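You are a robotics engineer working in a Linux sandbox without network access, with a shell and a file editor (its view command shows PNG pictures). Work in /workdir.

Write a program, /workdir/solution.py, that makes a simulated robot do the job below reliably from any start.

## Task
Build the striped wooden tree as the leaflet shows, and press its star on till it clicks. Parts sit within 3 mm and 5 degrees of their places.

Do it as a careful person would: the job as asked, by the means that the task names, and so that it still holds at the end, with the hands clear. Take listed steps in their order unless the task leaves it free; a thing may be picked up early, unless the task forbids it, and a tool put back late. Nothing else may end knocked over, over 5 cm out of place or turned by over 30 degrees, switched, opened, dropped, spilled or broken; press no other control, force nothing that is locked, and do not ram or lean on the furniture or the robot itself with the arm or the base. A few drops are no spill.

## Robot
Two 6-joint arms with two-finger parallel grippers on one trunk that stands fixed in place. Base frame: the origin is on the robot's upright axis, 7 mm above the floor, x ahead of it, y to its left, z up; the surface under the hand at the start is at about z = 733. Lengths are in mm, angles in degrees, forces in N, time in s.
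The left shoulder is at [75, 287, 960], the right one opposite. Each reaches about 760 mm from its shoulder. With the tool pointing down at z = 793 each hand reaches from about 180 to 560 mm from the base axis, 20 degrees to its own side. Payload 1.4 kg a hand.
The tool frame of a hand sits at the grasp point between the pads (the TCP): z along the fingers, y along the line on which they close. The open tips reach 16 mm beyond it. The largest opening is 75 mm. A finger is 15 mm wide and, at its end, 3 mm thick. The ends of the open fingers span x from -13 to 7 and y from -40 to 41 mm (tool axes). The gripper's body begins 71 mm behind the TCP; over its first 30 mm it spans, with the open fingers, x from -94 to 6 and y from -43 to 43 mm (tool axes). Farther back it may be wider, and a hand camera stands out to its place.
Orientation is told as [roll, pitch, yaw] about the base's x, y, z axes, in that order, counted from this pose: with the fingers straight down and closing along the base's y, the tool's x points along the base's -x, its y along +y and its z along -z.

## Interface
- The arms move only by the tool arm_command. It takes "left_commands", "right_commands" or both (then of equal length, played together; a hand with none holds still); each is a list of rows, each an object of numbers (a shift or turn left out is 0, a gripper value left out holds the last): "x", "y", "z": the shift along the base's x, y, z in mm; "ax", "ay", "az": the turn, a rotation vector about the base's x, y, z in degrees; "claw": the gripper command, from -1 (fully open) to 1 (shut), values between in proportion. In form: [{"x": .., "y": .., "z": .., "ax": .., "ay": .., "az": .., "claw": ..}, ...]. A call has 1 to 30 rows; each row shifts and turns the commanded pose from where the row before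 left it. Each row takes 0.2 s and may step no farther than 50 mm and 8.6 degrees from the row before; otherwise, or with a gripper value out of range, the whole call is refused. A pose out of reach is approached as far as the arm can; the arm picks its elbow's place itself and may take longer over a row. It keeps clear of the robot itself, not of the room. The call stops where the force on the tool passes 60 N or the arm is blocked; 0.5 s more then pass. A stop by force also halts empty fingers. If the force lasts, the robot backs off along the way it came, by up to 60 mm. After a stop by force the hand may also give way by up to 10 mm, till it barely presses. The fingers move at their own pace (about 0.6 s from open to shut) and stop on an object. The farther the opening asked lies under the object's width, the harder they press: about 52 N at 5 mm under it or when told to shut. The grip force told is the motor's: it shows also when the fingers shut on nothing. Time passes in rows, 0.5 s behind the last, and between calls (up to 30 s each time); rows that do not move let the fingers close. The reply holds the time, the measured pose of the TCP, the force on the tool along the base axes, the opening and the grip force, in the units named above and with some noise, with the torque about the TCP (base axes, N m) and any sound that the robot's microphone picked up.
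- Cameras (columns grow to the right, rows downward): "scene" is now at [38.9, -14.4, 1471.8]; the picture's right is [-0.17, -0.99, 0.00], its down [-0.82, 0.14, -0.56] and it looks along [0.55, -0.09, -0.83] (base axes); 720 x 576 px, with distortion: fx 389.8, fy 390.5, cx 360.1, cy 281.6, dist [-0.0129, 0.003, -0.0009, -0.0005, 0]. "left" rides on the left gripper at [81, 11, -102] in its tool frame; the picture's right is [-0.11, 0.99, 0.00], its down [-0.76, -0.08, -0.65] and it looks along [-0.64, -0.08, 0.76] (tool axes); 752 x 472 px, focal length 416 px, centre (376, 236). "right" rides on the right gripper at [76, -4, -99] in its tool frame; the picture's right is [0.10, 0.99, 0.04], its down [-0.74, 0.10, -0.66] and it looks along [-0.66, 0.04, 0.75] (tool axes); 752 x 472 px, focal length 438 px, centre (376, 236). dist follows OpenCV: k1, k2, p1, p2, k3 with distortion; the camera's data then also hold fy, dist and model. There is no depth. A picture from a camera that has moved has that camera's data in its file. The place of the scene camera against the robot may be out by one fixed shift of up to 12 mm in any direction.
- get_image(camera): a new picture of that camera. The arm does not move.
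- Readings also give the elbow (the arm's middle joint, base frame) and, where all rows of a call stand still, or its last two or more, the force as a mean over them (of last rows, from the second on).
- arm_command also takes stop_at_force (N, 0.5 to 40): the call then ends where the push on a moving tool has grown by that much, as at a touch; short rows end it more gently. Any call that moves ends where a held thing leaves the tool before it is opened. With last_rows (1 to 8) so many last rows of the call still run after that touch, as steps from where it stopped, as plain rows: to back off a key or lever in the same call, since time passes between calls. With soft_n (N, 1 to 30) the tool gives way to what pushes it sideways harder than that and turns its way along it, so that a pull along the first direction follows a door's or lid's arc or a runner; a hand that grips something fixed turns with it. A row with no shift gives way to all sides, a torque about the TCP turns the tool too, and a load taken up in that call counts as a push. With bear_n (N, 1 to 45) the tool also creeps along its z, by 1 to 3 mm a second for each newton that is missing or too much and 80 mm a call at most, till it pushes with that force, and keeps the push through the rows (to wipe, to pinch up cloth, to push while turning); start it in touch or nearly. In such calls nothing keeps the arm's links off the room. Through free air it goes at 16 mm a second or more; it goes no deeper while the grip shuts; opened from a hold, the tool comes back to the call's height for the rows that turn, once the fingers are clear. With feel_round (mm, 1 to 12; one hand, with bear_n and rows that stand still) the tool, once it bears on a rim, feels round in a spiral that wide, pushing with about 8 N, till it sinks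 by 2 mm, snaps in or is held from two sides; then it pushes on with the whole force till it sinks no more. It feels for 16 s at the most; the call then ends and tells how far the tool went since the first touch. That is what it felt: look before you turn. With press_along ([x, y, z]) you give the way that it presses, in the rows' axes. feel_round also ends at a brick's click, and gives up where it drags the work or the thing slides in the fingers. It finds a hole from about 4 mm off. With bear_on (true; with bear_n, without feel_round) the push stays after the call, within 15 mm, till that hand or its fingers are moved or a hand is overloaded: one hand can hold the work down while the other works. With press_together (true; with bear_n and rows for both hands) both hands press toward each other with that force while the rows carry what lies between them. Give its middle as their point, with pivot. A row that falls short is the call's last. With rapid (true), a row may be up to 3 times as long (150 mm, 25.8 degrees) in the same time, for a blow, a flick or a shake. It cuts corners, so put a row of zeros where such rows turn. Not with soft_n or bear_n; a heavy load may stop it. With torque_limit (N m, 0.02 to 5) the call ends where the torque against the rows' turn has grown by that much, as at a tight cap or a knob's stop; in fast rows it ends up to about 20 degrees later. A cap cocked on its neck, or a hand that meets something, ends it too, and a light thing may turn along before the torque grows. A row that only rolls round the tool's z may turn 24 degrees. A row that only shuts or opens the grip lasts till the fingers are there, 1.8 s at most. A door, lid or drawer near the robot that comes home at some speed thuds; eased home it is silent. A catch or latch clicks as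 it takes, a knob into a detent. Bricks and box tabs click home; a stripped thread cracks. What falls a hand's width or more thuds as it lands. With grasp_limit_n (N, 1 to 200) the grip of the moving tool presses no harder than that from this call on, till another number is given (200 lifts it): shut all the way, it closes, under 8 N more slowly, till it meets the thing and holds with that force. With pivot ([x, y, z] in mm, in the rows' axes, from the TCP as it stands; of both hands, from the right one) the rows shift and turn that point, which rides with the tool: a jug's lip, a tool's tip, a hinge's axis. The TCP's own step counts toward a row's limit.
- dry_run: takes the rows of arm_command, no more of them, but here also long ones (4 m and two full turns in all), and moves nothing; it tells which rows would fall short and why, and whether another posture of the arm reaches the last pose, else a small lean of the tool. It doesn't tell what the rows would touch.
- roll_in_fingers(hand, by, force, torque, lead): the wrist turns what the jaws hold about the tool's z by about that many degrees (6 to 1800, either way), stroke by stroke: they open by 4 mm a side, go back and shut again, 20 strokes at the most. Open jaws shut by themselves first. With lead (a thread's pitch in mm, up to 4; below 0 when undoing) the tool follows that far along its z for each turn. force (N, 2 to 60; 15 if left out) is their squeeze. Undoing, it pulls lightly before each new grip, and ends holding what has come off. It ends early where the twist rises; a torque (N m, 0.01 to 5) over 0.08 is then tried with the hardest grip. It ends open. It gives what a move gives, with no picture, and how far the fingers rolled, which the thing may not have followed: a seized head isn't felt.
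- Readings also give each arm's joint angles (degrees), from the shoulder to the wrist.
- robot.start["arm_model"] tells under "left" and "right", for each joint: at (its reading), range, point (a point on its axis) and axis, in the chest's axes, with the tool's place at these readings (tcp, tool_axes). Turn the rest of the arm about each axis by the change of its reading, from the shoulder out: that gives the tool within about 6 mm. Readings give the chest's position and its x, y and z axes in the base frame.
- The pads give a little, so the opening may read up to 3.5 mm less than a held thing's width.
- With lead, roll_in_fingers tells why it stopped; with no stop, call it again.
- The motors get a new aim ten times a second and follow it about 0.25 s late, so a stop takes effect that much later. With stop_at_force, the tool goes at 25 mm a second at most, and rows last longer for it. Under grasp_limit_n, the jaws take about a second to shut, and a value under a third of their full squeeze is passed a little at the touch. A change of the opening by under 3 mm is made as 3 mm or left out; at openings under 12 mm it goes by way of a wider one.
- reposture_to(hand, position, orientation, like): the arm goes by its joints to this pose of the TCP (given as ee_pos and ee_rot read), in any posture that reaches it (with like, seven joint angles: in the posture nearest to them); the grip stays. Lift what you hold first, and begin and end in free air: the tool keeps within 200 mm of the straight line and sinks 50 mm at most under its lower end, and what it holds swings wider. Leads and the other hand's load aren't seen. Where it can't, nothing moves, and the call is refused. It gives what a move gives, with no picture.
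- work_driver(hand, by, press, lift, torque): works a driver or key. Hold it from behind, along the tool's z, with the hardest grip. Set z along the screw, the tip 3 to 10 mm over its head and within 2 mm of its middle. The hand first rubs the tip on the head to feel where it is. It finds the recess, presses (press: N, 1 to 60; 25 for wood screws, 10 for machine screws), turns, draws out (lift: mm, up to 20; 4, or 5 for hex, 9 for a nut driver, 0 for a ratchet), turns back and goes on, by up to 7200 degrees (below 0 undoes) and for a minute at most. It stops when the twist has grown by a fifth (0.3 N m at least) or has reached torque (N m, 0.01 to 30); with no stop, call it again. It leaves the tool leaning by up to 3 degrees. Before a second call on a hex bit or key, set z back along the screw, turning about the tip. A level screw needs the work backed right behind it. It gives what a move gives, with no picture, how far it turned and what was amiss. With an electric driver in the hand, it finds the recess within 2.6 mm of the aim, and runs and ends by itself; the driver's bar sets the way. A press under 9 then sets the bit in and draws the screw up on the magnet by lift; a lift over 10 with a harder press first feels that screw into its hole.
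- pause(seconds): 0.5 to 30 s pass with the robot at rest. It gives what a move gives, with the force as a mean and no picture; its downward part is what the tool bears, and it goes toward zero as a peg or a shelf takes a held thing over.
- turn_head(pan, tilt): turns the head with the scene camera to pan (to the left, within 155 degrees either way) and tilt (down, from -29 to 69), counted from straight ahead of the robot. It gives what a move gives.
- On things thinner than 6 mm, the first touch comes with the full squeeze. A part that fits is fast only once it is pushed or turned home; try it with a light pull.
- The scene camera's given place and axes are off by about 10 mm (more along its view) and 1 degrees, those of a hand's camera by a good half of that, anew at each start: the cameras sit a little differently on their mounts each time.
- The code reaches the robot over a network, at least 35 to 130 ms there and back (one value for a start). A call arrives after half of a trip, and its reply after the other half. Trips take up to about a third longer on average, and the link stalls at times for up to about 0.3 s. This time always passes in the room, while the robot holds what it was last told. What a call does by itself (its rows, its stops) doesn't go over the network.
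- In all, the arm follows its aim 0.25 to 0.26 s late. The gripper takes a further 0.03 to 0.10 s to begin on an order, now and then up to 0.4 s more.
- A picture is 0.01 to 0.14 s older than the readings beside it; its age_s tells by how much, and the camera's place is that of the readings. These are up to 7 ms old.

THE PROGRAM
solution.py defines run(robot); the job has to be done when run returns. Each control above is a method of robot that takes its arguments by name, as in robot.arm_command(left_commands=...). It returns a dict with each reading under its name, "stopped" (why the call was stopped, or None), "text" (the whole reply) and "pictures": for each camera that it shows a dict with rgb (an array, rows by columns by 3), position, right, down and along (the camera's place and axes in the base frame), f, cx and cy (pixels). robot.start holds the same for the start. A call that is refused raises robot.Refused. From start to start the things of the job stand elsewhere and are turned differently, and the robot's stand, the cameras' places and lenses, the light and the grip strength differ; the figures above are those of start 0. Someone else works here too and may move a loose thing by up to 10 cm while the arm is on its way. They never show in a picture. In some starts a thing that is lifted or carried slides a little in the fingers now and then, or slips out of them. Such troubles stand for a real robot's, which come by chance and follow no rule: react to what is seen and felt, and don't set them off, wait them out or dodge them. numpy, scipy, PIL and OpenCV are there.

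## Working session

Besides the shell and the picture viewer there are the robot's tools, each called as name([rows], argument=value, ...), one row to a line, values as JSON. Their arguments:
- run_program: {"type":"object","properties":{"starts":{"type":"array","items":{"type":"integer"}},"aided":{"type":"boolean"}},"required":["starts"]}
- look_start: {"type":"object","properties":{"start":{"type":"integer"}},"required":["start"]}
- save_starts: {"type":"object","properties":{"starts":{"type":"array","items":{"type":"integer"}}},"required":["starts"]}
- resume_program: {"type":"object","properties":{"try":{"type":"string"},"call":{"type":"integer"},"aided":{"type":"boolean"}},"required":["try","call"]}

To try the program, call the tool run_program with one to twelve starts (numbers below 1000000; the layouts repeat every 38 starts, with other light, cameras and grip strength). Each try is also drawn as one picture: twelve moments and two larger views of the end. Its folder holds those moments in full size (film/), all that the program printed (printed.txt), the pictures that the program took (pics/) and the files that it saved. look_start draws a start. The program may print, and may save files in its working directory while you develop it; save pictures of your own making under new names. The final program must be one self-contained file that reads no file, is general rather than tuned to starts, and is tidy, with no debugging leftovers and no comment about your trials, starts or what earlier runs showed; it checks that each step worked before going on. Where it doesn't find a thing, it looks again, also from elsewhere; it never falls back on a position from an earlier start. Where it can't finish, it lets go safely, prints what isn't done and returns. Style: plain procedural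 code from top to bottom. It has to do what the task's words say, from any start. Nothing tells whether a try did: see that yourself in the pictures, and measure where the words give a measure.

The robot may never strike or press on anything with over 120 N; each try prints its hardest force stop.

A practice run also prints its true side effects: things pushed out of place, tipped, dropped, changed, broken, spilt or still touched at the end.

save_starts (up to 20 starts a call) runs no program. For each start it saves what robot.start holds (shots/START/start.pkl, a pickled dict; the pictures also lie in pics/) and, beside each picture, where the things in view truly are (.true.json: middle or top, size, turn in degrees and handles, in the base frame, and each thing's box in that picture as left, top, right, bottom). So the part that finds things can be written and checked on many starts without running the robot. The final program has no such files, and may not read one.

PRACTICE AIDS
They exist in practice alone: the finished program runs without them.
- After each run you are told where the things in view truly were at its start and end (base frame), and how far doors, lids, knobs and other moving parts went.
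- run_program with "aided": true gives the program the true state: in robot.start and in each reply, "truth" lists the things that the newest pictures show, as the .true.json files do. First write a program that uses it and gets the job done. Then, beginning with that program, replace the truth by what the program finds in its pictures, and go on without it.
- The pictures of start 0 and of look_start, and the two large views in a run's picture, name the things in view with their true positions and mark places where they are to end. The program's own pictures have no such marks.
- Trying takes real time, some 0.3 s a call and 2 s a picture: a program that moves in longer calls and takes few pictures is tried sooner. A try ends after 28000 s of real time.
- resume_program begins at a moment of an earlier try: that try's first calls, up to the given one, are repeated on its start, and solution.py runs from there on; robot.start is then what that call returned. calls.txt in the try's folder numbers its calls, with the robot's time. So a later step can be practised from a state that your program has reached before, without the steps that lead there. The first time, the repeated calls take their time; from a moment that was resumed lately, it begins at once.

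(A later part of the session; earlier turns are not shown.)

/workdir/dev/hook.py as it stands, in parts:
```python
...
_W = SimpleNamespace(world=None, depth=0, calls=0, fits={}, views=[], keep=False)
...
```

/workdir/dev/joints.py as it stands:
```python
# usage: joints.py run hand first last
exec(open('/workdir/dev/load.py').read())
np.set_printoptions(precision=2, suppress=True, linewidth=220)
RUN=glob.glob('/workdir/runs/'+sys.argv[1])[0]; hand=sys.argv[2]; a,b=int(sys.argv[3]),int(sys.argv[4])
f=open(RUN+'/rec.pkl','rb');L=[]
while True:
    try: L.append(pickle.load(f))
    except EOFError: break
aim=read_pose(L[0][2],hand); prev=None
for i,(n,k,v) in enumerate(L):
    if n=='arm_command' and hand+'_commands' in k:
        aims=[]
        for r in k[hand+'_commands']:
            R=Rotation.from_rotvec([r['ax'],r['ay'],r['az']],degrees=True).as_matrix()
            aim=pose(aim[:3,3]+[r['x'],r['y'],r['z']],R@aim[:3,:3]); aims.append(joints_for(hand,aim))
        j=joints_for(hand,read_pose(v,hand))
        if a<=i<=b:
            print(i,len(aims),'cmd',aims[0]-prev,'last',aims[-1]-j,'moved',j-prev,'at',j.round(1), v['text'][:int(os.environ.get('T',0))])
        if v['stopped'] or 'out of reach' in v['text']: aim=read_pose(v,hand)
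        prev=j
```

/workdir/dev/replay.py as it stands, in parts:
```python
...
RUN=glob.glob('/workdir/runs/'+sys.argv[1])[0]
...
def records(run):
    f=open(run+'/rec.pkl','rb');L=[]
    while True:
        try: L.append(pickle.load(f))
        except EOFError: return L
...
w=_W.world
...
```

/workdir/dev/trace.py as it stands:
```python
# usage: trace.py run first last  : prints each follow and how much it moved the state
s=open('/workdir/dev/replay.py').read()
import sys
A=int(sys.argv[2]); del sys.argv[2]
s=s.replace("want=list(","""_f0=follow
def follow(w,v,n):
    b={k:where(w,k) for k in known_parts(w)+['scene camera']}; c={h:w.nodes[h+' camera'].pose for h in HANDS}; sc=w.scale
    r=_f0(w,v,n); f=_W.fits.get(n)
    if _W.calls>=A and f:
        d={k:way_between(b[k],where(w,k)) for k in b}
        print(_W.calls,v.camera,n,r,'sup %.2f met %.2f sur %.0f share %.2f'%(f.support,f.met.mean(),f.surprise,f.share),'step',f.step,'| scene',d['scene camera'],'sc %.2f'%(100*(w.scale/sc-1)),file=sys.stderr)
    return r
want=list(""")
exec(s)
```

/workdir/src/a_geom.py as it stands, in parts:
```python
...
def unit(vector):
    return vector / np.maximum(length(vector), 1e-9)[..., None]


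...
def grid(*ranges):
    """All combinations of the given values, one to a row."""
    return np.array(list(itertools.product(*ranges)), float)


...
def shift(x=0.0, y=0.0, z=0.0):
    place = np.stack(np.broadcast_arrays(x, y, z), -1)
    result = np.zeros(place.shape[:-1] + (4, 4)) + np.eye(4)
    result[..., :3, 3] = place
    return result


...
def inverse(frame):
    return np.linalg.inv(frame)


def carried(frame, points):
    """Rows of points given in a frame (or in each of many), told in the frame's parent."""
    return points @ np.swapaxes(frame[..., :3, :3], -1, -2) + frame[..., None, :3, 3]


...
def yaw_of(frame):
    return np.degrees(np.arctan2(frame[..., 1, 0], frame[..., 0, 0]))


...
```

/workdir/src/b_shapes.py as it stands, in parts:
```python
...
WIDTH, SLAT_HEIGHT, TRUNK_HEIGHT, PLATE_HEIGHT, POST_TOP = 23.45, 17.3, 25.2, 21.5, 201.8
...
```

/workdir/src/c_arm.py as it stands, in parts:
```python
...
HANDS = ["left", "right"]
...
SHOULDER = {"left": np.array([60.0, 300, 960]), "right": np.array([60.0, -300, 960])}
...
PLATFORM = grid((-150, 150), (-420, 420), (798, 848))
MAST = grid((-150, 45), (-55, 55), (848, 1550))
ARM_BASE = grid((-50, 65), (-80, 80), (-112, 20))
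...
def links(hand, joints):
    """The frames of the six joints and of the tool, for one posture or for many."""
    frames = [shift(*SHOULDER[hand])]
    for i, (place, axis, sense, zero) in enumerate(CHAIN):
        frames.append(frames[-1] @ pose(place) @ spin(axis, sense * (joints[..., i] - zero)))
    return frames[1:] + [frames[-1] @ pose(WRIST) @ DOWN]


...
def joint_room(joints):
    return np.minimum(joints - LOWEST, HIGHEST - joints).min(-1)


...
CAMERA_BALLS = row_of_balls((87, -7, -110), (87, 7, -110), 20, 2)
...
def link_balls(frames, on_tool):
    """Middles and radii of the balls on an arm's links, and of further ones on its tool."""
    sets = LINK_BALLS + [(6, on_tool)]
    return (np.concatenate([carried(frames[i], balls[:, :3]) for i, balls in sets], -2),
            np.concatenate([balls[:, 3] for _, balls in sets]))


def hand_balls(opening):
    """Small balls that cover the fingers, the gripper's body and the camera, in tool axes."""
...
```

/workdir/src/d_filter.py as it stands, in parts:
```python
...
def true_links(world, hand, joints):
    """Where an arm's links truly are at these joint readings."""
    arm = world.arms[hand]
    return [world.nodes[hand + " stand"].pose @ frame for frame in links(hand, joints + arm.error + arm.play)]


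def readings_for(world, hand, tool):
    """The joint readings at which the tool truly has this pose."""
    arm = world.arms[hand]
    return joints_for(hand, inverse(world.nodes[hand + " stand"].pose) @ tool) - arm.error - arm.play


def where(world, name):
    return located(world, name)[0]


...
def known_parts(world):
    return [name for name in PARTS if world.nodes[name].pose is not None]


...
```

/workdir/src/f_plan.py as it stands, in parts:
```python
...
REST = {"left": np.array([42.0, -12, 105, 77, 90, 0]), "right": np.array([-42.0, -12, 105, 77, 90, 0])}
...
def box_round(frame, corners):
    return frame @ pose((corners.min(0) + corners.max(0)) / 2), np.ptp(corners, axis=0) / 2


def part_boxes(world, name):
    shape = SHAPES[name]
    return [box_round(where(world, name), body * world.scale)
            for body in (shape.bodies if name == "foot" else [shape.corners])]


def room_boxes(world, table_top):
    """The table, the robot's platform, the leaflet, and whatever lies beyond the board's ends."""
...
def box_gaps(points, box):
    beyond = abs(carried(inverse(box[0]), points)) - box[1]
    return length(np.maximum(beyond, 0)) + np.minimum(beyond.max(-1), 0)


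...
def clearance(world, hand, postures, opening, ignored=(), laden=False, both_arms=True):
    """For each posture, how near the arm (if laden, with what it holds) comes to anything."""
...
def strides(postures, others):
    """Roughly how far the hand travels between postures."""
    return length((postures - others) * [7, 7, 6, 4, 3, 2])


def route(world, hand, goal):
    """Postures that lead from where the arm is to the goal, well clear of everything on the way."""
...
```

```bash
cd /workdir && W=170 sh dev/log.sh 028_start243 | awk '$1>=36 && $1<=80' | head -70; cat dev/log.sh dev/sum.sh; cat dev/replay.py | head -60
```

```text
  36    75   look left 1  
  37    77   slid [ 0.9 -0.1  4.7 -0.2 -0.2  0.1] F [-0.5, 0.7, 0.5]
  38    77   look left 5  
  39    79   settled left True [-0.5 -0.1 -0.7  0.4  0.5 -0.6]
  40    80  fingers 0 6.5 57.5
  41    83  slid [ -0.7   0.1 -15.3   0.4   1.5  -0. ] F [0.6, 1.2, -4.3]
  42    83  look left 3  
  42    83  put_down left foot
  44    86   look left 0  
  45    90   slid [-3.8  0.9  1.6  0.   0.9 -0.2] F [-3.6, 0.0, 3.3]
  45    90   settled foot True [-6.7  0.9  1.5  0.   0.9 -0.2]
  45    90   let_go left foot
  46    91    fingers 21 20.5 0.1
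  50    99 look scene 11  
  50    99 approach left trunk
  54   109  look left 6  
  55   111  fingers 43 43.5 0.0
  59   117  look left 7  
  60   120  slid [ 7.8 -2.6  6.2 -0.7 -1.4  0.5] F [-1.9, 1.5, 0.0]
  61   120  look left 5 !foot:0.68/48 
  62   122   >>> [('the left forearm leant on something, up to 5 N', '')]
  63   123   >>> [('the left forearm leant on something, up to 5 N', '')]
  64   124   >>> [('the left forearm leant on something, up to 4 N', '')]
  65   125   >>> [('the left forearm leant on something, up to 5 N', '')]
  66   126   >>> [('the left forearm leant on something, up to 5 N', '')]
  67   128   >>> [('the left forearm leant on something, up to 5 N', '')]
  68   129   >>> [('the left forearm leant on something, up to 5 N', '')]
  69   130   >>> [('the left forearm leant on something, up to 6 N', '')]
  70   131   >>> [('the left forearm leant on something, up to 6 N', '')]
  71   132   >>> [('the left forearm leant on something, up to 7 N', '')]
  71   132  settled left False [ 9.5 -3.4  8.1 -0.5 -1.3 -0.5]
  72   134  >>> [('the left forearm leant on something, up to 5 N', '')]
  72   134 fingers 0 22.1 56.7
  73   136 slid [ 0.1 -0.4 -2.6 -0.1  0.1  0. ] F [-0.5, -0.5, -2.5]
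  74   136 look left 5 !foot:0.36/12 trunk:0.98/4 inhand [10.6  0.1 34.2]
  74   136 thread left trunk
  74   136  line_up left trunk
  78   148   look left 1 trunk:0.96/1 inhand [11.3  0.1 34.3] post [ 0.   0.1 25.6 -0.3  0.3  0.1]
  79   148   look right 6 trunk:1.00/2 inhand [10.1  0.3 34. ] post [-2.2  1.  25.2 -0.2  0.7 -0.2]
  80   152   slid [-0.6  1.5 -5.7  0.1  0.6  0.1] F [1.0, -0.1, -0.8]
grep -v '^  File\|^    [a-z~]\|^     *[~^]\|^Traceback' /workdir/runs/$1/out.txt | cut -c1-${W:-190}
# usage: sum.sh 028 : setbacks and odd events of each try of a run
for d in /workdir/runs/$1_*; do echo "== ${d##*/}"; W=${W:-110} sh /workdir/dev/log.sh ${d##*/} | grep 'SETB\|>>>\|Error\|drag\|scan\|inspect\|===' | grep -v ">>> \[('stopped\|>>> \[('[a-z]* hand out\|'snap'" | sed 's/^\( *[0-9]*\) *[0-9]* */\1 /; s/SETBACK /! /' | head -${N:-16}; done
# usage: replay.py run [call numbers to draw...]
exec(open('/workdir/dev/load.py').read())
RUN=glob.glob('/workdir/runs/'+sys.argv[1])[0]
if os.environ.get('NEW'): exec(open('/workdir/dev/hook.py').read())
else: exec(open(RUN+'/solution.py').read())
def records(run):
    f=open(run+'/rec.pkl','rb');L=[]
    while True:
        try: L.append(pickle.load(f))
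        except EOFError: return L
class Done(BaseException): pass
class Fake:
    Refused=type('Refused',(Exception,),{})
    def __init__(s,last): s.L=records(RUN);s.last=last;s.pics=sorted(glob.glob(RUN+'/pics/*.png'),key=lambda p:int(os.path.basename(p).split('_')[0]))[3:];s.start=s.L[0][2]
    def __getattr__(s,n):
        def f(**k):
            if _W.calls>=min(s.last,len(s.L)-1): raise Done
            _W.calls+=1;m,kk,v=s.L[_W.calls]
            if m!=n or set(k)!=set(kk) or k.get('camera')!=kk.get('camera'): print('DIVERGED at',_W.calls,file=sys.stderr);raise Done
            for c,p in v['pictures'].items(): p['rgb']=cv2.imread(s.pics.pop(0))[...,::-1].copy()
            return v
        return f
want=list(map(int,sys.argv[2:]));_W.keep=lambda c:c in want
out=sys.stdout;sys.stdout=open('/workdir/dev/replay.txt','w')
try: _run(Fake(max(want) if want else 1e9))
except (Done,Setback): pass
finally: sys.stdout.close();sys.stdout=out
w=_W.world
if _W.views: sheet(_W.views,min(3,len(_W.views)) if len(_W.views)!=4 else 2,'/workdir/dev/a.png',.8 if len(_W.views) not in(1,2,4) else 1)
```

```bash
cd /workdir && cat > dev/t19.py <<'EOF'
import sys
sys.argv=['x','028_start243','61']
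exec(open('/workdir/dev/replay.py').read())
h='left'; arm=w.arms[h]
print('joints',arm.joints,'err',arm.error)
print('foot',where(w,'foot')[:3,3],yaw_of(where(w,'foot')),'trunk',where(w,'trunk')[:3,3],'tool',where(w,h))
fr=true_links(w,h,arm.joints)
top=carried(where(w,'foot'),np.array([[0,0,POST_TOP*w.scale]]))
for i,f in enumerate(fr): print(i,f[:3,3],'post top in link',carried(inverse(f),top))
mid,rad=link_balls(fr,hand_balls(arm.opening))
for n in known_parts(w):
  for b in part_boxes(w,n):
    g=box_gaps(mid,b)-rad; print(n,g.argmin(),g.min().round(1))
for b in room_boxes(w,0):
    g=box_gaps(mid,b)-rad; print('room',g.argmin(),g.min().round(1))
L=records(RUN); print(L[62][2]['text'][-400:])
EOF
python dev/t19.py; ls runs/028_start243 runs/028_start243/film
```

```text
joints [-21.5  39.7 112.8  -9.1 127.4  37.6] err [-0.   0.3 -0.1 -1.4  0.1  1.9]
foot [507.9 122.5 743.4] 156.04727290246484 trunk [451.6  39.5 743. ] tool [[ -0.2   1.    0.2 456.9]
 [  0.6   0.3  -0.7  53.9]
 [ -0.8   0.   -0.6 775.7]
 [  0.    0.    0.    1. ]]
0 [ 52.4 296.9 960.9] post top in link [[487.9   4.1 -17.4]]
1 [ 71.  289.6 960.9] post top in link [[369.7   4.1 287.3]]
2 [ 228.9  227.6 1163.2] post top in link [[331.9   4.1 164.6]]
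3 [383.  167.2 972.8] post top in link [[  86.8    4.1 -104.6]]
4 [425.3 150.7 914.4] post top in link [[ 86.8  21.8 -21.9]]
5 [425.3 150.7 914.4] post top in link [[ 53.1  72.1 -21.9]]
6 [456.9  53.9 775.7] post top in link [[ -97.1   72.1 -144.4]]
foot 62 18.5
foot 12 10.5
trunk 23 0.8
green 313 85.2
red 20 149.7
teal 20 111.2
orange 313 37.8
cream 234 144.3
purple 20 212.2
blue 314 42.4
pink 20 354.3
star 124 104.8
room 313 13.8
room 0 100.6
room 18 164.8
room 314 263.1
room 176 467.0
1, 0.02]
right_grip_width: 75.1
right_finger_force: 0.0
right_joint angles: [-41.9, -12.2, 0.0, 105.4, 77.1, 90.2, 0.3]
right_elbow: [33.0, -276.2, 1217.9]
left joints allow a turn about the tool's z of: [80.0, -160.0]
the left forearm leant on something, up to 5 N
chest position: [-0.2, -0.0, 959.9]
chest axes: [[1.0, 0.0, 0.0001], [0.0, 1.0, 0.0], [-0.0001, 0.0, 1.0]]
head pan, tilt: [8.4, 57.6]
runs/028_start243:
calls.txt
film
film.png
out.txt
pics
printed.txt
rec.pkl
solution.py

runs/028_start243/film:
00_0s.png
01_36s.png
02_80s.png
03_114s.png
04_168s.png
05_249s.png
06_346s.png
07_486s.png
08_549s.png
09_613s.png
10_728s.png
11_792s.png
```

View /workdir/dev/a.png

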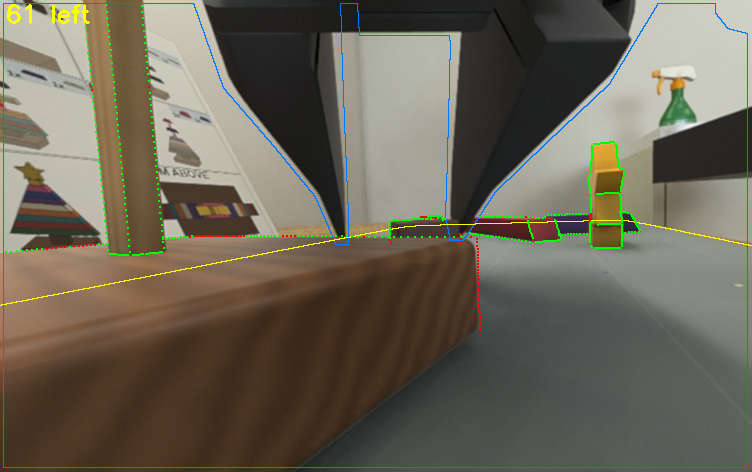

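View /workdir/runs/028_start243/film/03_114s.png

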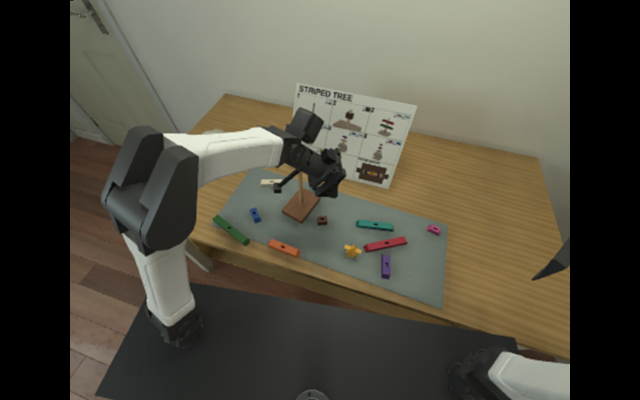

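```bash
cd /workdir && cat > dev/t20.py <<'EOF'
import sys
sys.argv=['x','028_start262','387']
exec(open('/workdir/dev/replay.py').read())
import pickle
h='left'; arm=w.arms[h]
print('joints',arm.joints,w.arms['right'].joints,'opening',arm.opening)
print('foot',where(w,'foot')[:3,3],yaw_of(where(w,'foot')),'tool',where(w,h))
fr=true_links(w,h,arm.joints)
mid,rad=link_balls(fr,hand_balls(arm.opening))
for n in known_parts(w):
  for b in part_boxes(w,n):
    g=box_gaps(mid,b)-rad; print(n,g.argmin(),g.min().round(1))
print(clearance(w,h,arm.joints[None],arm.opening),clearance(w,h,arm.joints[None],arm.opening,both_arms=False))
print(clearance(w,'right',w.arms['right'].joints[None],75),clearance(w,'right',w.arms['right'].joints[None],75,both_arms=False))
print([strides(w.arms[h].joints,REST[h]) for h in HANDS])
try: print(route(w,'right',REST['right']))
except Setback as e: print(e)
w.robot=None; pickle.dump(w,open('/workdir/dev/w262.pkl','wb'))
EOF
python dev/t20.py
```

```text
joints [-76.8  37.9  75.7  63.7  70.3 104.2] [  -9.9    2.7  115.4   69.9   52.9 -102.6] opening 42.4
foot [ 298.  -117.4  742.9] -0.24780444001066743 tool [[   0.9    0.     0.3  257. ]
 [  -0.    -1.     0.  -117.8]
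 [   0.3   -0.    -0.9  902.6]
 [   0.     0.     0.     1. ]]
foot 18 122.1
foot 23 30.3
trunk 17 101.5
green 17 81.8
red 17 65.1
teal 17 48.5
orange 17 32.3
cream 0 391.7
purple 24 146.7
blue 0 262.1
pink 18 150.4
star 20 98.3
[14.] [14.]
[42.] [42.]
[np.float64(945.7440865151033), np.float64(346.92696025475016)]
[[-42. -12. 105.  77.  90.   0.]]
```

```bash
cd /workdir && cat > dev/t21.py <<'EOF'
exec(open('/workdir/dev/load.py').read())
import pickle
np.set_printoptions(precision=1, suppress=True, linewidth=200)
w=pickle.load(open('/workdir/dev/w262.pkl','rb'))
hand='left'; arm=w.arms[hand]; end=arm.joints; tool=where(w,hand)
def why(p):
    fr=true_links(w,hand,p); mid,rad=link_balls(fr,np.vstack([hand_balls(arm.opening),CAMERA_BALLS+[0,0,0,8]])); out=[]
    for n in known_parts(w):
        for b in part_boxes(w,n):
            g=box_gaps(mid,b)-rad; out.append((g.min().round(1),n,g.argmin()))
    mid,rad=link_balls(links(hand,p),hand_balls(arm.opening))
    for n,c in (('plat',PLATFORM),('mast',MAST),('base',SHOULDER[hand]+ARM_BASE)):
        g=(box_gaps(mid,box_round(np.eye(4),c))-rad)[4:]-18; out.append((g.min().round(1),n,g.argmin()+4))
    return [(float(a),b,int(c)) for a,b,c in sorted(out)[:2]]
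print(why(end))
ways = grid((0, 50, -50, -130), (0, 50, 110, 185, 215, 260))[1:]
for back in (unit(tool[:2, 3] - SHOULDER[hand][:2]), -unit(tool[:2, X])):
    S=readings_for(w, hand, shift(*np.outer(back, ways[:, 0]), ways[:, 1]) @ tool)
    for s,way in zip(S,ways):
        if joint_room(s)>3:
            P=np.linspace(end,s,8); Q=np.linspace(s,REST[hand],12); g=clearance(w,hand,Q,arm.opening)
            print(way,s,clearance(w,hand,P,arm.opening).round(),g.min().round(),why(Q[g.argmin()]))
EOF
python dev/t21.py
```

```text
[(14.0, 'mast', 6), (30.3, 'foot', 23)]
[ 0. 50.] [-76.8  36.8  66.1  74.4  70.3 104.2] [14. 14. 13. 13. 13. 13. 13. 13.] 13.0 [(12.5, 'mast', 6), (30.7, 'foot', 23)]
[50.  0.] [-75.6  51.5  52.   73.3  70.3 105.4] [14. 16. 18. 15. 12. 12. 12. 12.] 12.0 [(11.6, 'mast', 5), (18.4, 'foot', 48)]
[-50.   0.] [-78.3  27.1  92.7  58.   70.2 102.6] [14. 12. 11. 10.  9.  9.  9.  7.] 7.0 [(6.8, 'mast', 7), (33.4, 'orange', 18)]
[-50.  50.] [-78.3  24.9  84.3  68.5  70.2 102.6] [14. 12. 11. 10. 11.  9.  7.  6.] 6.0 [(6.4, 'mast', 7), (49.1, 'foot', 22)]
[-50. 110.] [-78.3  25.2  70.3  82.3  70.2 102.6] [14. 12. 11. 11. 11.  9.  7.  7.] 7.0 [(7.2, 'mast', 7), (80.5, 'foot', 22)]
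[-130.    0.] [-81.7  11.5 114.   53.5  70.   99. ] [14. 10.  8.  4.  2. -2. -3. -8.] -8.0 [(-7.7, 'mast', 9), (46.4, 'plat', 38)]
[-130.   50.] [-81.7   8.4 105.8  64.7  70.   99. ] [14. 10.  9.  4.  3. -2. -3. -7.] -7.0 [(-7.4, 'mast', 9), (89.9, 'plat', 18)]
[-130.  110.] [-81.7   7.5  93.2  78.3  70.   99. ] [14. 10.  8.  4.  2. -1. -4. -7.] -7.0 [(-6.5, 'mast', 9), (134.1, 'base', 4)]
[ 0. 50.] [-76.8  36.8  66.1  74.4  70.3 104.2] [14. 14. 13. 13. 13. 13. 13. 13.] 13.0 [(12.5, 'mast', 6), (30.7, 'foot', 23)]
[50.  0.] [-83.4  36.4  78.1  65.1  70.   97.2] [ 14.  10.   6.   2.  -2.  -7. -11. -15.] -15.0 [(-14.7, 'mast', 6), (44.4, 'orange', 21)]
[50. 50.] [-83.4  35.2  68.7  75.7  70.   97.2] [ 14.  10.   5.   1.  -3.  -7. -11. -14.] -14.0 [(-14.1, 'mast', 6), (76.6, 'foot', 21)]
[-50.   0.] [-70.6  40.8  70.9  63.4  70.8 110.7] [14. 18. 20. 17. 17. 16. 16. 17.] 7.0 [(6.9, 'foot', 146), (63.8, 'orange', 18)]
[-50.  50.] [-70.6  40.1  60.7  74.3  70.8 110.7] [14. 18. 19. 16. 15. 16. 16. 18.] 18.0 [(17.7, 'foot', 19), (38.0, 'mast', 5)]
```

```bash
cd /workdir && cat dev/load.py; grep -n "^def " src/e_vision.py src/a_geom.py; cat > dev/t22.py <<'EOF'
import sys
sys.argv=['x']+sys.argv[1:]
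exec(open('/workdir/dev/replay.py').read())
v=_W.view
print(v.camera, [k for k in vars(v)])
EOF
W=150 sh dev/log.sh 028_start250 | awk '$1>=70 && $1<=125' | head -80
```

```text
import glob,pickle,json,sys,time,os
for _f in sorted(glob.glob('/workdir/src/*.py')): exec(compile(open(_f).read(),_f,'exec'))
np.set_printoptions(precision=2,suppress=True,linewidth=190)
if 'DRAG' not in globals(): DRAG=STICK=np.zeros(6)
def short(n): return n.split()[0] if 'slat' in n else n.split()[-1]
def truths(st):
    T={}
    for k in('scene','left','right'):
        for t in json.load(open(f'/workdir/shots/{st}/pics/000_{k}.true.json'))['things']: T[short(t['name'])]=t
    return T
def middle(w,n):
    c=carried(where(w,n),np.array([[0,0,SHAPES[n].size[2]*w.scale/2]]))[0];return c
def draw(w,v,fits=None,cover=True):
    im=np.ascontiguousarray(v.shot['rgb'][...,::-1]).copy()
    if cover:
        e=cv2.morphologyEx((v.cover<FAR).astype(np.uint8),cv2.MORPH_GRADIENT,np.ones((2,2)))>0;im[e]=(255,120,0)
        e=cv2.morphologyEx(board_area(w,v,0).astype(np.uint8),cv2.MORPH_GRADIENT,np.ones((2,2)))>0;im[e]=(0,255,255)
    for n,f in (fits or {}).items():
        if f is None: continue
        for u,m in zip(f.samples.pixels,f.met):
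            x,y=np.round(u).astype(int);im[max(y,0):y+2,max(x,0):x+2]=(0,255,0) if m>.5 else (0,0,255)
    return im
def sheet(ims,cols,out,sc=1):
    ims=[cv2.resize(i,None,fx=sc,fy=sc,interpolation=cv2.INTER_AREA) for i in ims]
    H=max(i.shape[0] for i in ims);W=max(i.shape[1] for i in ims)
    ims=[np.pad(i,((0,H-i.shape[0]),(0,W-i.shape[1]),(0,0))) for i in ims]
    while len(ims)%cols: ims.append(ims[0]*0)
    cv2.imwrite(out,np.vstack([np.hstack(ims[k:k+cols]) for k in range(0,len(ims),cols)]))
src/e_vision.py:16:def project(shot, points):
src/e_vision.py:29:def pixels_of(world, view, points):
src/e_vision.py:33:def spot_under(world, view, pixel, height):
src/e_vision.py:43:def values_at(image, pixels):
src/e_vision.py:48:def paint(image, pixels, value):
src/e_vision.py:53:def robot_cover(world, view):
src/e_vision.py:73:def board_area(world, view, margin):
src/e_vision.py:85:def tones(image, grey):
src/e_vision.py:92:def likeness(view, colour):
src/e_vision.py:105:def colour_in(view, name, area):
src/e_vision.py:115:def find_board(world, view):
src/e_vision.py:138:def take_view(world, camera):
src/e_vision.py:163:def outlines(world, view, names):
src/e_vision.py:176:def solids(name, frame, scale):
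src/e_vision.py:181:def hidden(points, pieces):
src/e_vision.py:190:def edge_samples(view, name, frame, scale, others):
src/e_vision.py:227:def find_edges(view, own, samples, reach):
src/e_vision.py:248:def pixel_slopes(shot, frame, points, normals):
src/e_vision.py:256:def fit_edges(view, own, sample, frame, scale, doubt, step, reaches):
src/e_vision.py:287:def merit(fit):
src/e_vision.py:292:def blunted(fit, floor):
src/e_vision.py:299:def fit_fingers(world, view):
src/e_vision.py:337:def colour_gain(world, view, name):
src/e_vision.py:347:def gain_ceiling(world, view):
src/e_vision.py:358:def best_overlay(world, view, name, frame, gain, reach):
src/e_vision.py:379:def fit_part(world, view, name):
src/e_vision.py:412:def follow(world, view, name):
src/e_vision.py:421:def lying(world, name, face):
src/e_vision.py:427:def lay(world, name, frame, propped=False):
src/e_vision.py:433:def faces_for(world, name):
src/e_vision.py:440:def guesses_for(world, view, name):
src/e_vision.py:470:def middle_of(world, name, frame):
src/e_vision.py:474:def search(world, view, name):
src/a_geom.py:26:def length(vector):
src/a_geom.py:30:def unit(vector):
src/a_geom.py:34:def ramp(value, zero, one):
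src/a_geom.py:38:def grid(*ranges):
src/a_geom.py:43:def pose(place=(0, 0, 0), axes=np.eye(3)):
src/a_geom.py:49:def shift(x=0.0, y=0.0, z=0.0):
src/a_geom.py:56:def spin(axis, degrees):
src/a_geom.py:64:def inverse(frame):
src/a_geom.py:68:def carried(frame, points):
src/a_geom.py:73:def turn_of(frame):
src/a_geom.py:77:def nudged(frame, step):
src/a_geom.py:82:def step_between(first, second):
src/a_geom.py:87:def way_between(first, second):
src/a_geom.py:92:def twists(frame):
src/a_geom.py:100:def yaw_of(frame):
src/a_geom.py:104:def tilt_of(frame):
  70   130  look right 5  
  73   133  settled right True [ 0.   0.6 -0.8  0.3 -0.1  0.3]
  74   135 fingers 0 22.9 55.3
  75   137 slid [ 0.   0.1 -0.4 -0.1  0.1  0. ] F [-0.1, -0.1, -1.5]
  76   137 look right 4 trunk:0.85/1 inhand [-15.5   0.1  25.4]
  76   137 thread right trunk
  76   137  line_up right trunk
  80   148   look right 1 trunk:0.97/2 inhand [-15.3   0.1  25.4] post [ 0.2 -0.3 34.3  0.6 -0.4 -1. ]
  81   148   look left 7 trunk:1.00/1 inhand [-15.2   0.1  25.4] post [ 1.6 -0.5 34.2  0.8 -0.3 -1.2]
  82   151   slid [-0.6  0.3 -4.9 -0.2  0.2  0.1] F [2.3, 2.2, 1.2]
  83   152   settled trunk True [-0.3  0.2  0.3  0.2 -0.3  0. ]
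  84   152   look right 1 trunk:0.95/0 inhand [-15.6   0.   25.5] post [ 0.   0.1  7.2  1.6 -1.7 -0.2]
  85   152   look left 7 trunk:1.00/1 inhand [-15.6   0.1  25.5] post [-0.2 -0.3  6.2  1.5 -1.5 -0.2]
  85   152  dip right trunk
  92   159  look right 1 trunk:0.98/4 inhand [-15.5   0.2  25.4] post [ 8.5  7.8  2.8  2.5 -2.5  0.5]
  93   159  look left 6 !foot:0.46/12 trunk:1.00/1 inhand [-15.5   0.2  25.4] post [ 8.9  7.6  3.5  2.6 -2.6  0.4]
  93   159  SETBACK the foot is not where it was
  96   165 look scene 10  inhand [-15.5   0.2  25.4] post [ 9.   7.5  4.3  2.6 -2.8  0.1]
  96   165 thread right trunk
  96   165  line_up right trunk
  99   172   look right 1 trunk:0.93/1 inhand [-15.2   0.3  25.3] post [ 0.2 -0.4 31.3  0.2 -0.   0.5]
 100   172   look left 9 trunk:1.00/1 inhand [-15.3   0.2  25.3] post [ 1.5 -1.5 30.9  0.2 -0.2  0.5]
 101   175   slid [ 0.4 -2.  -4.7 -0.5  0.5 -0.1] F [2.6, 1.7, 1.2]
 107   182   settled trunk True [ 0.1 -0.5 -0.9 -0.1 -0.  -0. ]
 108   182   look right 1 trunk:0.95/1 inhand [-15.3   0.2  25.3] post [ 0.1 -0.6  5.9  1.3 -1.5 -0.4]
 109   182   look left 9 trunk:1.00/2 inhand [-15.5   0.1  25.4] post [ 0.2 -1.3  4.5  1.1 -1.4 -0.5]
 111   185   settled trunk True [-0.3 -0.3 -2.5 -0.1  0.1 -0. ]
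 112   185   look right 1 trunk:0.91/1 inhand [-15.3   0.2  25.3] post [-0.4 -0.4  4.6  1.3 -1.1  0.4]
 113   185   look left 9 trunk:1.00/0 inhand [-15.3   0.2  25.3] post [-0.2 -0.8  4.4  1.4 -1.2  0.3]
 113   185  dip right trunk
 120   192  look right 1 trunk:0.93/1 inhand [-15.8   0.1  25.4]
 121   192  look left 8 !foot:0.22/11 trunk:0.99/0 inhand [-15.9   0.1  25.4]
 121   192  SETBACK the foot is not where it was
 124   198 look scene 9 !foot:0.43/18 inhand [-15.9   0.1  25.4]
 124   198 search scene foot False 
 124   198 thread right trunk
 124   198  line_up right trunk
```

```bash
cd /workdir && python dev/replay.py 028_start250 84 85 92 93 113 121; python dev/trace.py 028_start250 85 92 | cut -c1-200; W=150 sh dev/log.sh 028_start250 | awk '$1>=125 && $1<=290' | grep -v "settled\|slid\|look right" | head -90
```

```text
 129   207   look left 9 trunk:1.00/2 inhand [-15.5   0.2  25.2] post [-2.6 -1.  25.3 -0.5  1.   0.6]
 137   216   look left 9 trunk:1.00/0 inhand [-15.2   0.3  25.2] post [-0.4 -1.3  6.8  1.4 -1.5  0.3]
 146   225   look left 9 trunk:1.00/1 inhand [-15.    0.3  25.1] post [-0.2 -1.1  7.3  1.6 -1.6  0.1]
 149   226   look left 9 trunk:1.00/1 inhand [-15.2   0.3  25.2] post [ 0.6 -0.7  7.8  1.7 -1.9  0. ]
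 149   226  dip right trunk
 157   234  look left 8 !foot:0.23/11 trunk:1.00/0 inhand [-15.9   0.2  25.2]
 157   234  SETBACK the foot is not where it was
 160   240 look scene 9 !foot:0.40/33 inhand [-15.9   0.2  25.2]
 160   240 search scene foot False 
 160   240 put_down right trunk
 164   254  let_go right trunk
 165   256   fingers 38 37.7 0.1
 170   267 look scene 11  
 170   267 approach left trunk
 174   275  look left 8  
 175   276  fingers 53 52.9 0.2
 177   278  look left 8  
 179   281  look left 7 !star:0.82/61 
 181   284 fingers 0 32.6 54.9
 183   286 look left 8 trunk:0.98/1 inhand [ 0.3  9.8 28.6]
 185   287 look scene 6  inhand [ 0.3  9.8 28.6]
 185   287 thread left trunk
 185   287  line_up left trunk
 189   301   look left 7 trunk:0.98/2 inhand [ 0.4 11.7 29.4] post [-0.8 -1.3 31.5  0.4  0.3 -0.5]
 194   307   look left 7 trunk:0.99/1 inhand [ 0.4 11.7 29.5] post [ 0.4 -0.9  5.8 -0.5 -1.2 -0.3]
 195   307  dip left trunk
 202   315  look left 7 trunk:0.99/1 inhand [ 0.4 11.8 29.4] post [ 3.6 -5.5 -0.7 -1.1 -1.1 -0.5]
 203   315  SETBACK the trunk part did not go onto the post
 206   322 look scene 10  inhand [ 0.3 11.  29.1] post [ 3.3 -5.7  0.9 -1.5 -1.4 -1. ]
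 206   322 thread left trunk
 206   322  line_up left trunk
 209   330   look left 7 trunk:0.98/1 inhand [ 0.4 12.  29.6] post [ 1.9 -1.  29.3 -0.  -0.   1. ]
 213   335   look left 7 trunk:0.98/1 inhand [ 0.4 12.1 29.6] post [ 0.  -0.8  2.7 -0.6 -1.  -0.8]
 214   335  dip left trunk
 221   342  look left 5 !foot:0.22/23 trunk:0.99/1 inhand [ 0.5 11.8 29.4]
 222   342  SETBACK the foot is not where it was
 225   350 look scene 9 !foot:0.46/17 inhand [ 0.5 11.3 29.3]
 225   350 search scene foot False 
 225   350 thread left trunk
 225   350  line_up left trunk
 228   358   look left 7 trunk:0.98/0 inhand [ 0.5 11.7 29.4] post [-1.1 -1.4 24.7  0.4  0.6 -0.3]
 234   365   look left 7 trunk:0.95/1 inhand [ 0.5 11.9 29.4] post [ 0.6  0.4  3.6 -0.7 -1.  -0.1]
 238   368   look left 7 trunk:0.95/1 inhand [ 0.5 11.6 29.3] post [ 0.2  0.9  4.2 -0.7 -1.  -0.1]
 242   371   look left 7 trunk:0.95/1 inhand [ 0.5 11.6 29.3] post [ 0.5 -1.1  4.8 -0.9 -1.3  0. ]
 243   371  dip left trunk
 245   372  look left 7 trunk:0.91/1 inhand [ 0.6 11.8 29.4] post [ -0.5  -1.1 -24.    0.7   2.   -0. ]
 246   372  lead_down left trunk
 247   378    >>> [('stopped', "stopped in row 13 (left hand): the force on the tool changed by as much as was asked; the commanded pose now lies on t
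 247   378    SETBACK stopped in row 13 (left hand): the force on the tool changed by as much as was asked
 247   378  let_go left trunk
 248   379   fingers 53 53.6 0.0
 249   381  forget trunk
 254   393 look scene 11  
 254   393 approach right green
 258   399  fingers 44 44.0 0.0
 264   408 fingers 0 22.6 55.0
 266   412 thread right green
 266   412  line_up right green
 270   423   look left 8 green:1.00/1 inhand [68.7 -0.3 17.9] post [ 1.5 -1.2 31.4 -0.  -0.1  0.1]
 275   429   look left 8 green:0.90/3 inhand [69.1 -0.4 18.1] post [-1.7  1.2  3.3  1.  -0.8  0.3]
 282   435   look left 8 green:1.00/2 inhand [69.  -0.4 18.1] post [-0.4  0.4  5.1  1.1 -1.1 -0.1]
 282   435  dip right green
 285   437  look left 8 green:1.00/3 inhand [69.1 -0.4 18.3] post [ -0.3  -1.  -29.2  -1.6   1.4   0.3]
 285   437  lead_down right green
 286   445  let_go right green
 287   446   fingers 44 43.7 0.0
 288   448  forget green
 289   448  look left 5 !foot:0.25/0 !trunk:0.36/0 85 left green True sup 1.00 met 0.98 sur 0 share 1.00 step [-0.2  0.5 -0.3  0.2 -0.1 -0.1 -0.1] | scene [ 0.   0.1  0.  -0.   0.  -0. ] sc 0.00
85 left purple True sup 0.88 met 0.84 sur 1 share 1.00 step [-0.2 -0.1 -0.1 -0.  -0.2  0.1 -0.1] | scene [ 0. -0. -0.  0.  0.  0.] sc -0.01
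85 left red True sup 0.92 met 0.94 sur 1 share 1.00 step [-0.7  0.5 -0.1  0.1 -0.2 -0.1 -0.2] | scene [ 0.  0.  0. -0.  0. -0.] sc -0.00
85 left pink True sup 0.99 met 0.98 sur 1 share 1.00 step [-0.  -0.3 -0.  -0.1  0.2  0.2 -0.1] | scene [ 0.  -0.  -0.1  0.   0.   0. ] sc -0.00
85 left star True sup 0.97 met 0.98 sur 3 share 1.00 step [ 0.7 -0.2  0.2  0.1  0.3 -0.1  0.3] | scene [-0.   0.1  0.   0.  -0.  -0. ] sc 0.02
85 left foot True sup 0.73 met 0.85 sur 8 share 0.88 step [ 0.1  0.5 -0.4  0.7 -0.1 -0.  -0.1] | scene [ 0.1 -0.1 -0.1  0.   0.   0. ] sc -0.00
85 left trunk True sup 1.00 met 1.00 sur 1 share 0.75 step [-0.5 -0.4 -1.3 -0.   0.1 -0.  -0.1] | scene [-0. -0.  0. -0. -0.  0.] sc -0.00
92 right trunk True sup 0.98 met 0.99 sur 4 share 0.69 step [-0.1  0.3  0.1  0.3 -0.   0.9 -0. ] | scene [-0.  0.  0. -0. -0.  0.] sc 0.00
```

View /workdir/dev/a.png

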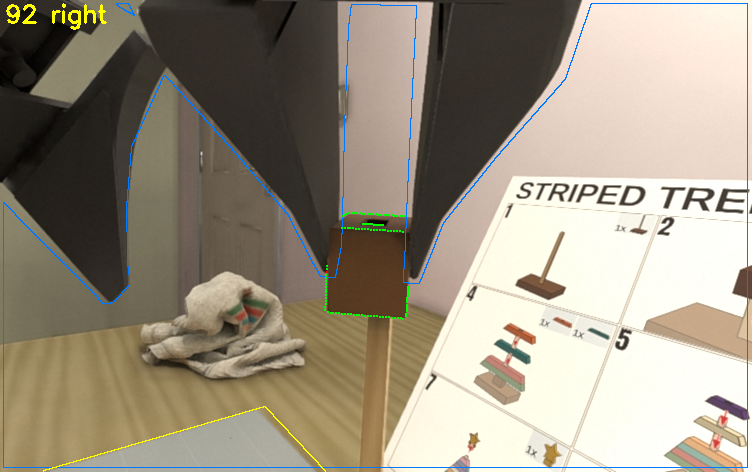

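```bash
cd /workdir && python dev/replay.py 028_start250 84 85 93 121; python dev/joints.py 028_start250 right 85 92 | cut -c1-200
```

```text
86 3 cmd [-0.12  2.94 -0.09 -0.24 -0.22  0.01] last [-0.1   0.56 -0.23 -0.02 -0.02  0.11] moved [-0.01  0.69  0.13 -0.22 -0.2  -0.1 ] at [41.4 22.5 83.2 28.2 89.1  4.3] 
87 3 cmd [ 0.    2.97 -0.25 -0.13 -0.    0.  ] last [-0.06  1.02 -0.21 -0.11 -0.15 -0.04] moved [ 0.06  0.07 -0.04 -0.03  0.14  0.04] at [41.5 22.6 83.1 28.2 89.2  4.4] 
88 3 cmd [ 0.    3.17 -0.24 -0.13 -0.    0.  ] last [ 0.01  1.08 -0.39  0.18 -0.01  0.02] moved [-0.01 -0.02  0.14 -0.32  0.01 -0.02] at [41.4 22.6 83.3 27.9 89.2  4.3] 
89 3 cmd [ 0.    3.41 -0.24 -0.13 -0.    0.  ] last [ 0.02  0.99 -0.25  0.13  0.02 -0.04] moved [-0.02  0.07 -0.   -0.28 -0.03  0.04] at [41.4 22.7 83.3 27.6 89.2  4.4] 
90 3 cmd [ 0.    3.67 -0.24 -0.13 -0.    0.  ] last [ 0.03  0.68  0.33  0.18 -0.02  0.06] moved [-0.03  0.4  -0.57 -0.32  0.02 -0.06] at [41.4 23.1 82.7 27.3 89.2  4.3] 
91 3 cmd [ 0.    4.1  -0.24 -0.13 -0.    0.  ] last [-0.03  0.82  0.04  0.98 -0.07 -0.  ] moved [ 0.03  0.4  -0.28 -1.12  0.07  0.  ] at [41.4 23.5 82.4 26.2 89.3  4.3] 
```

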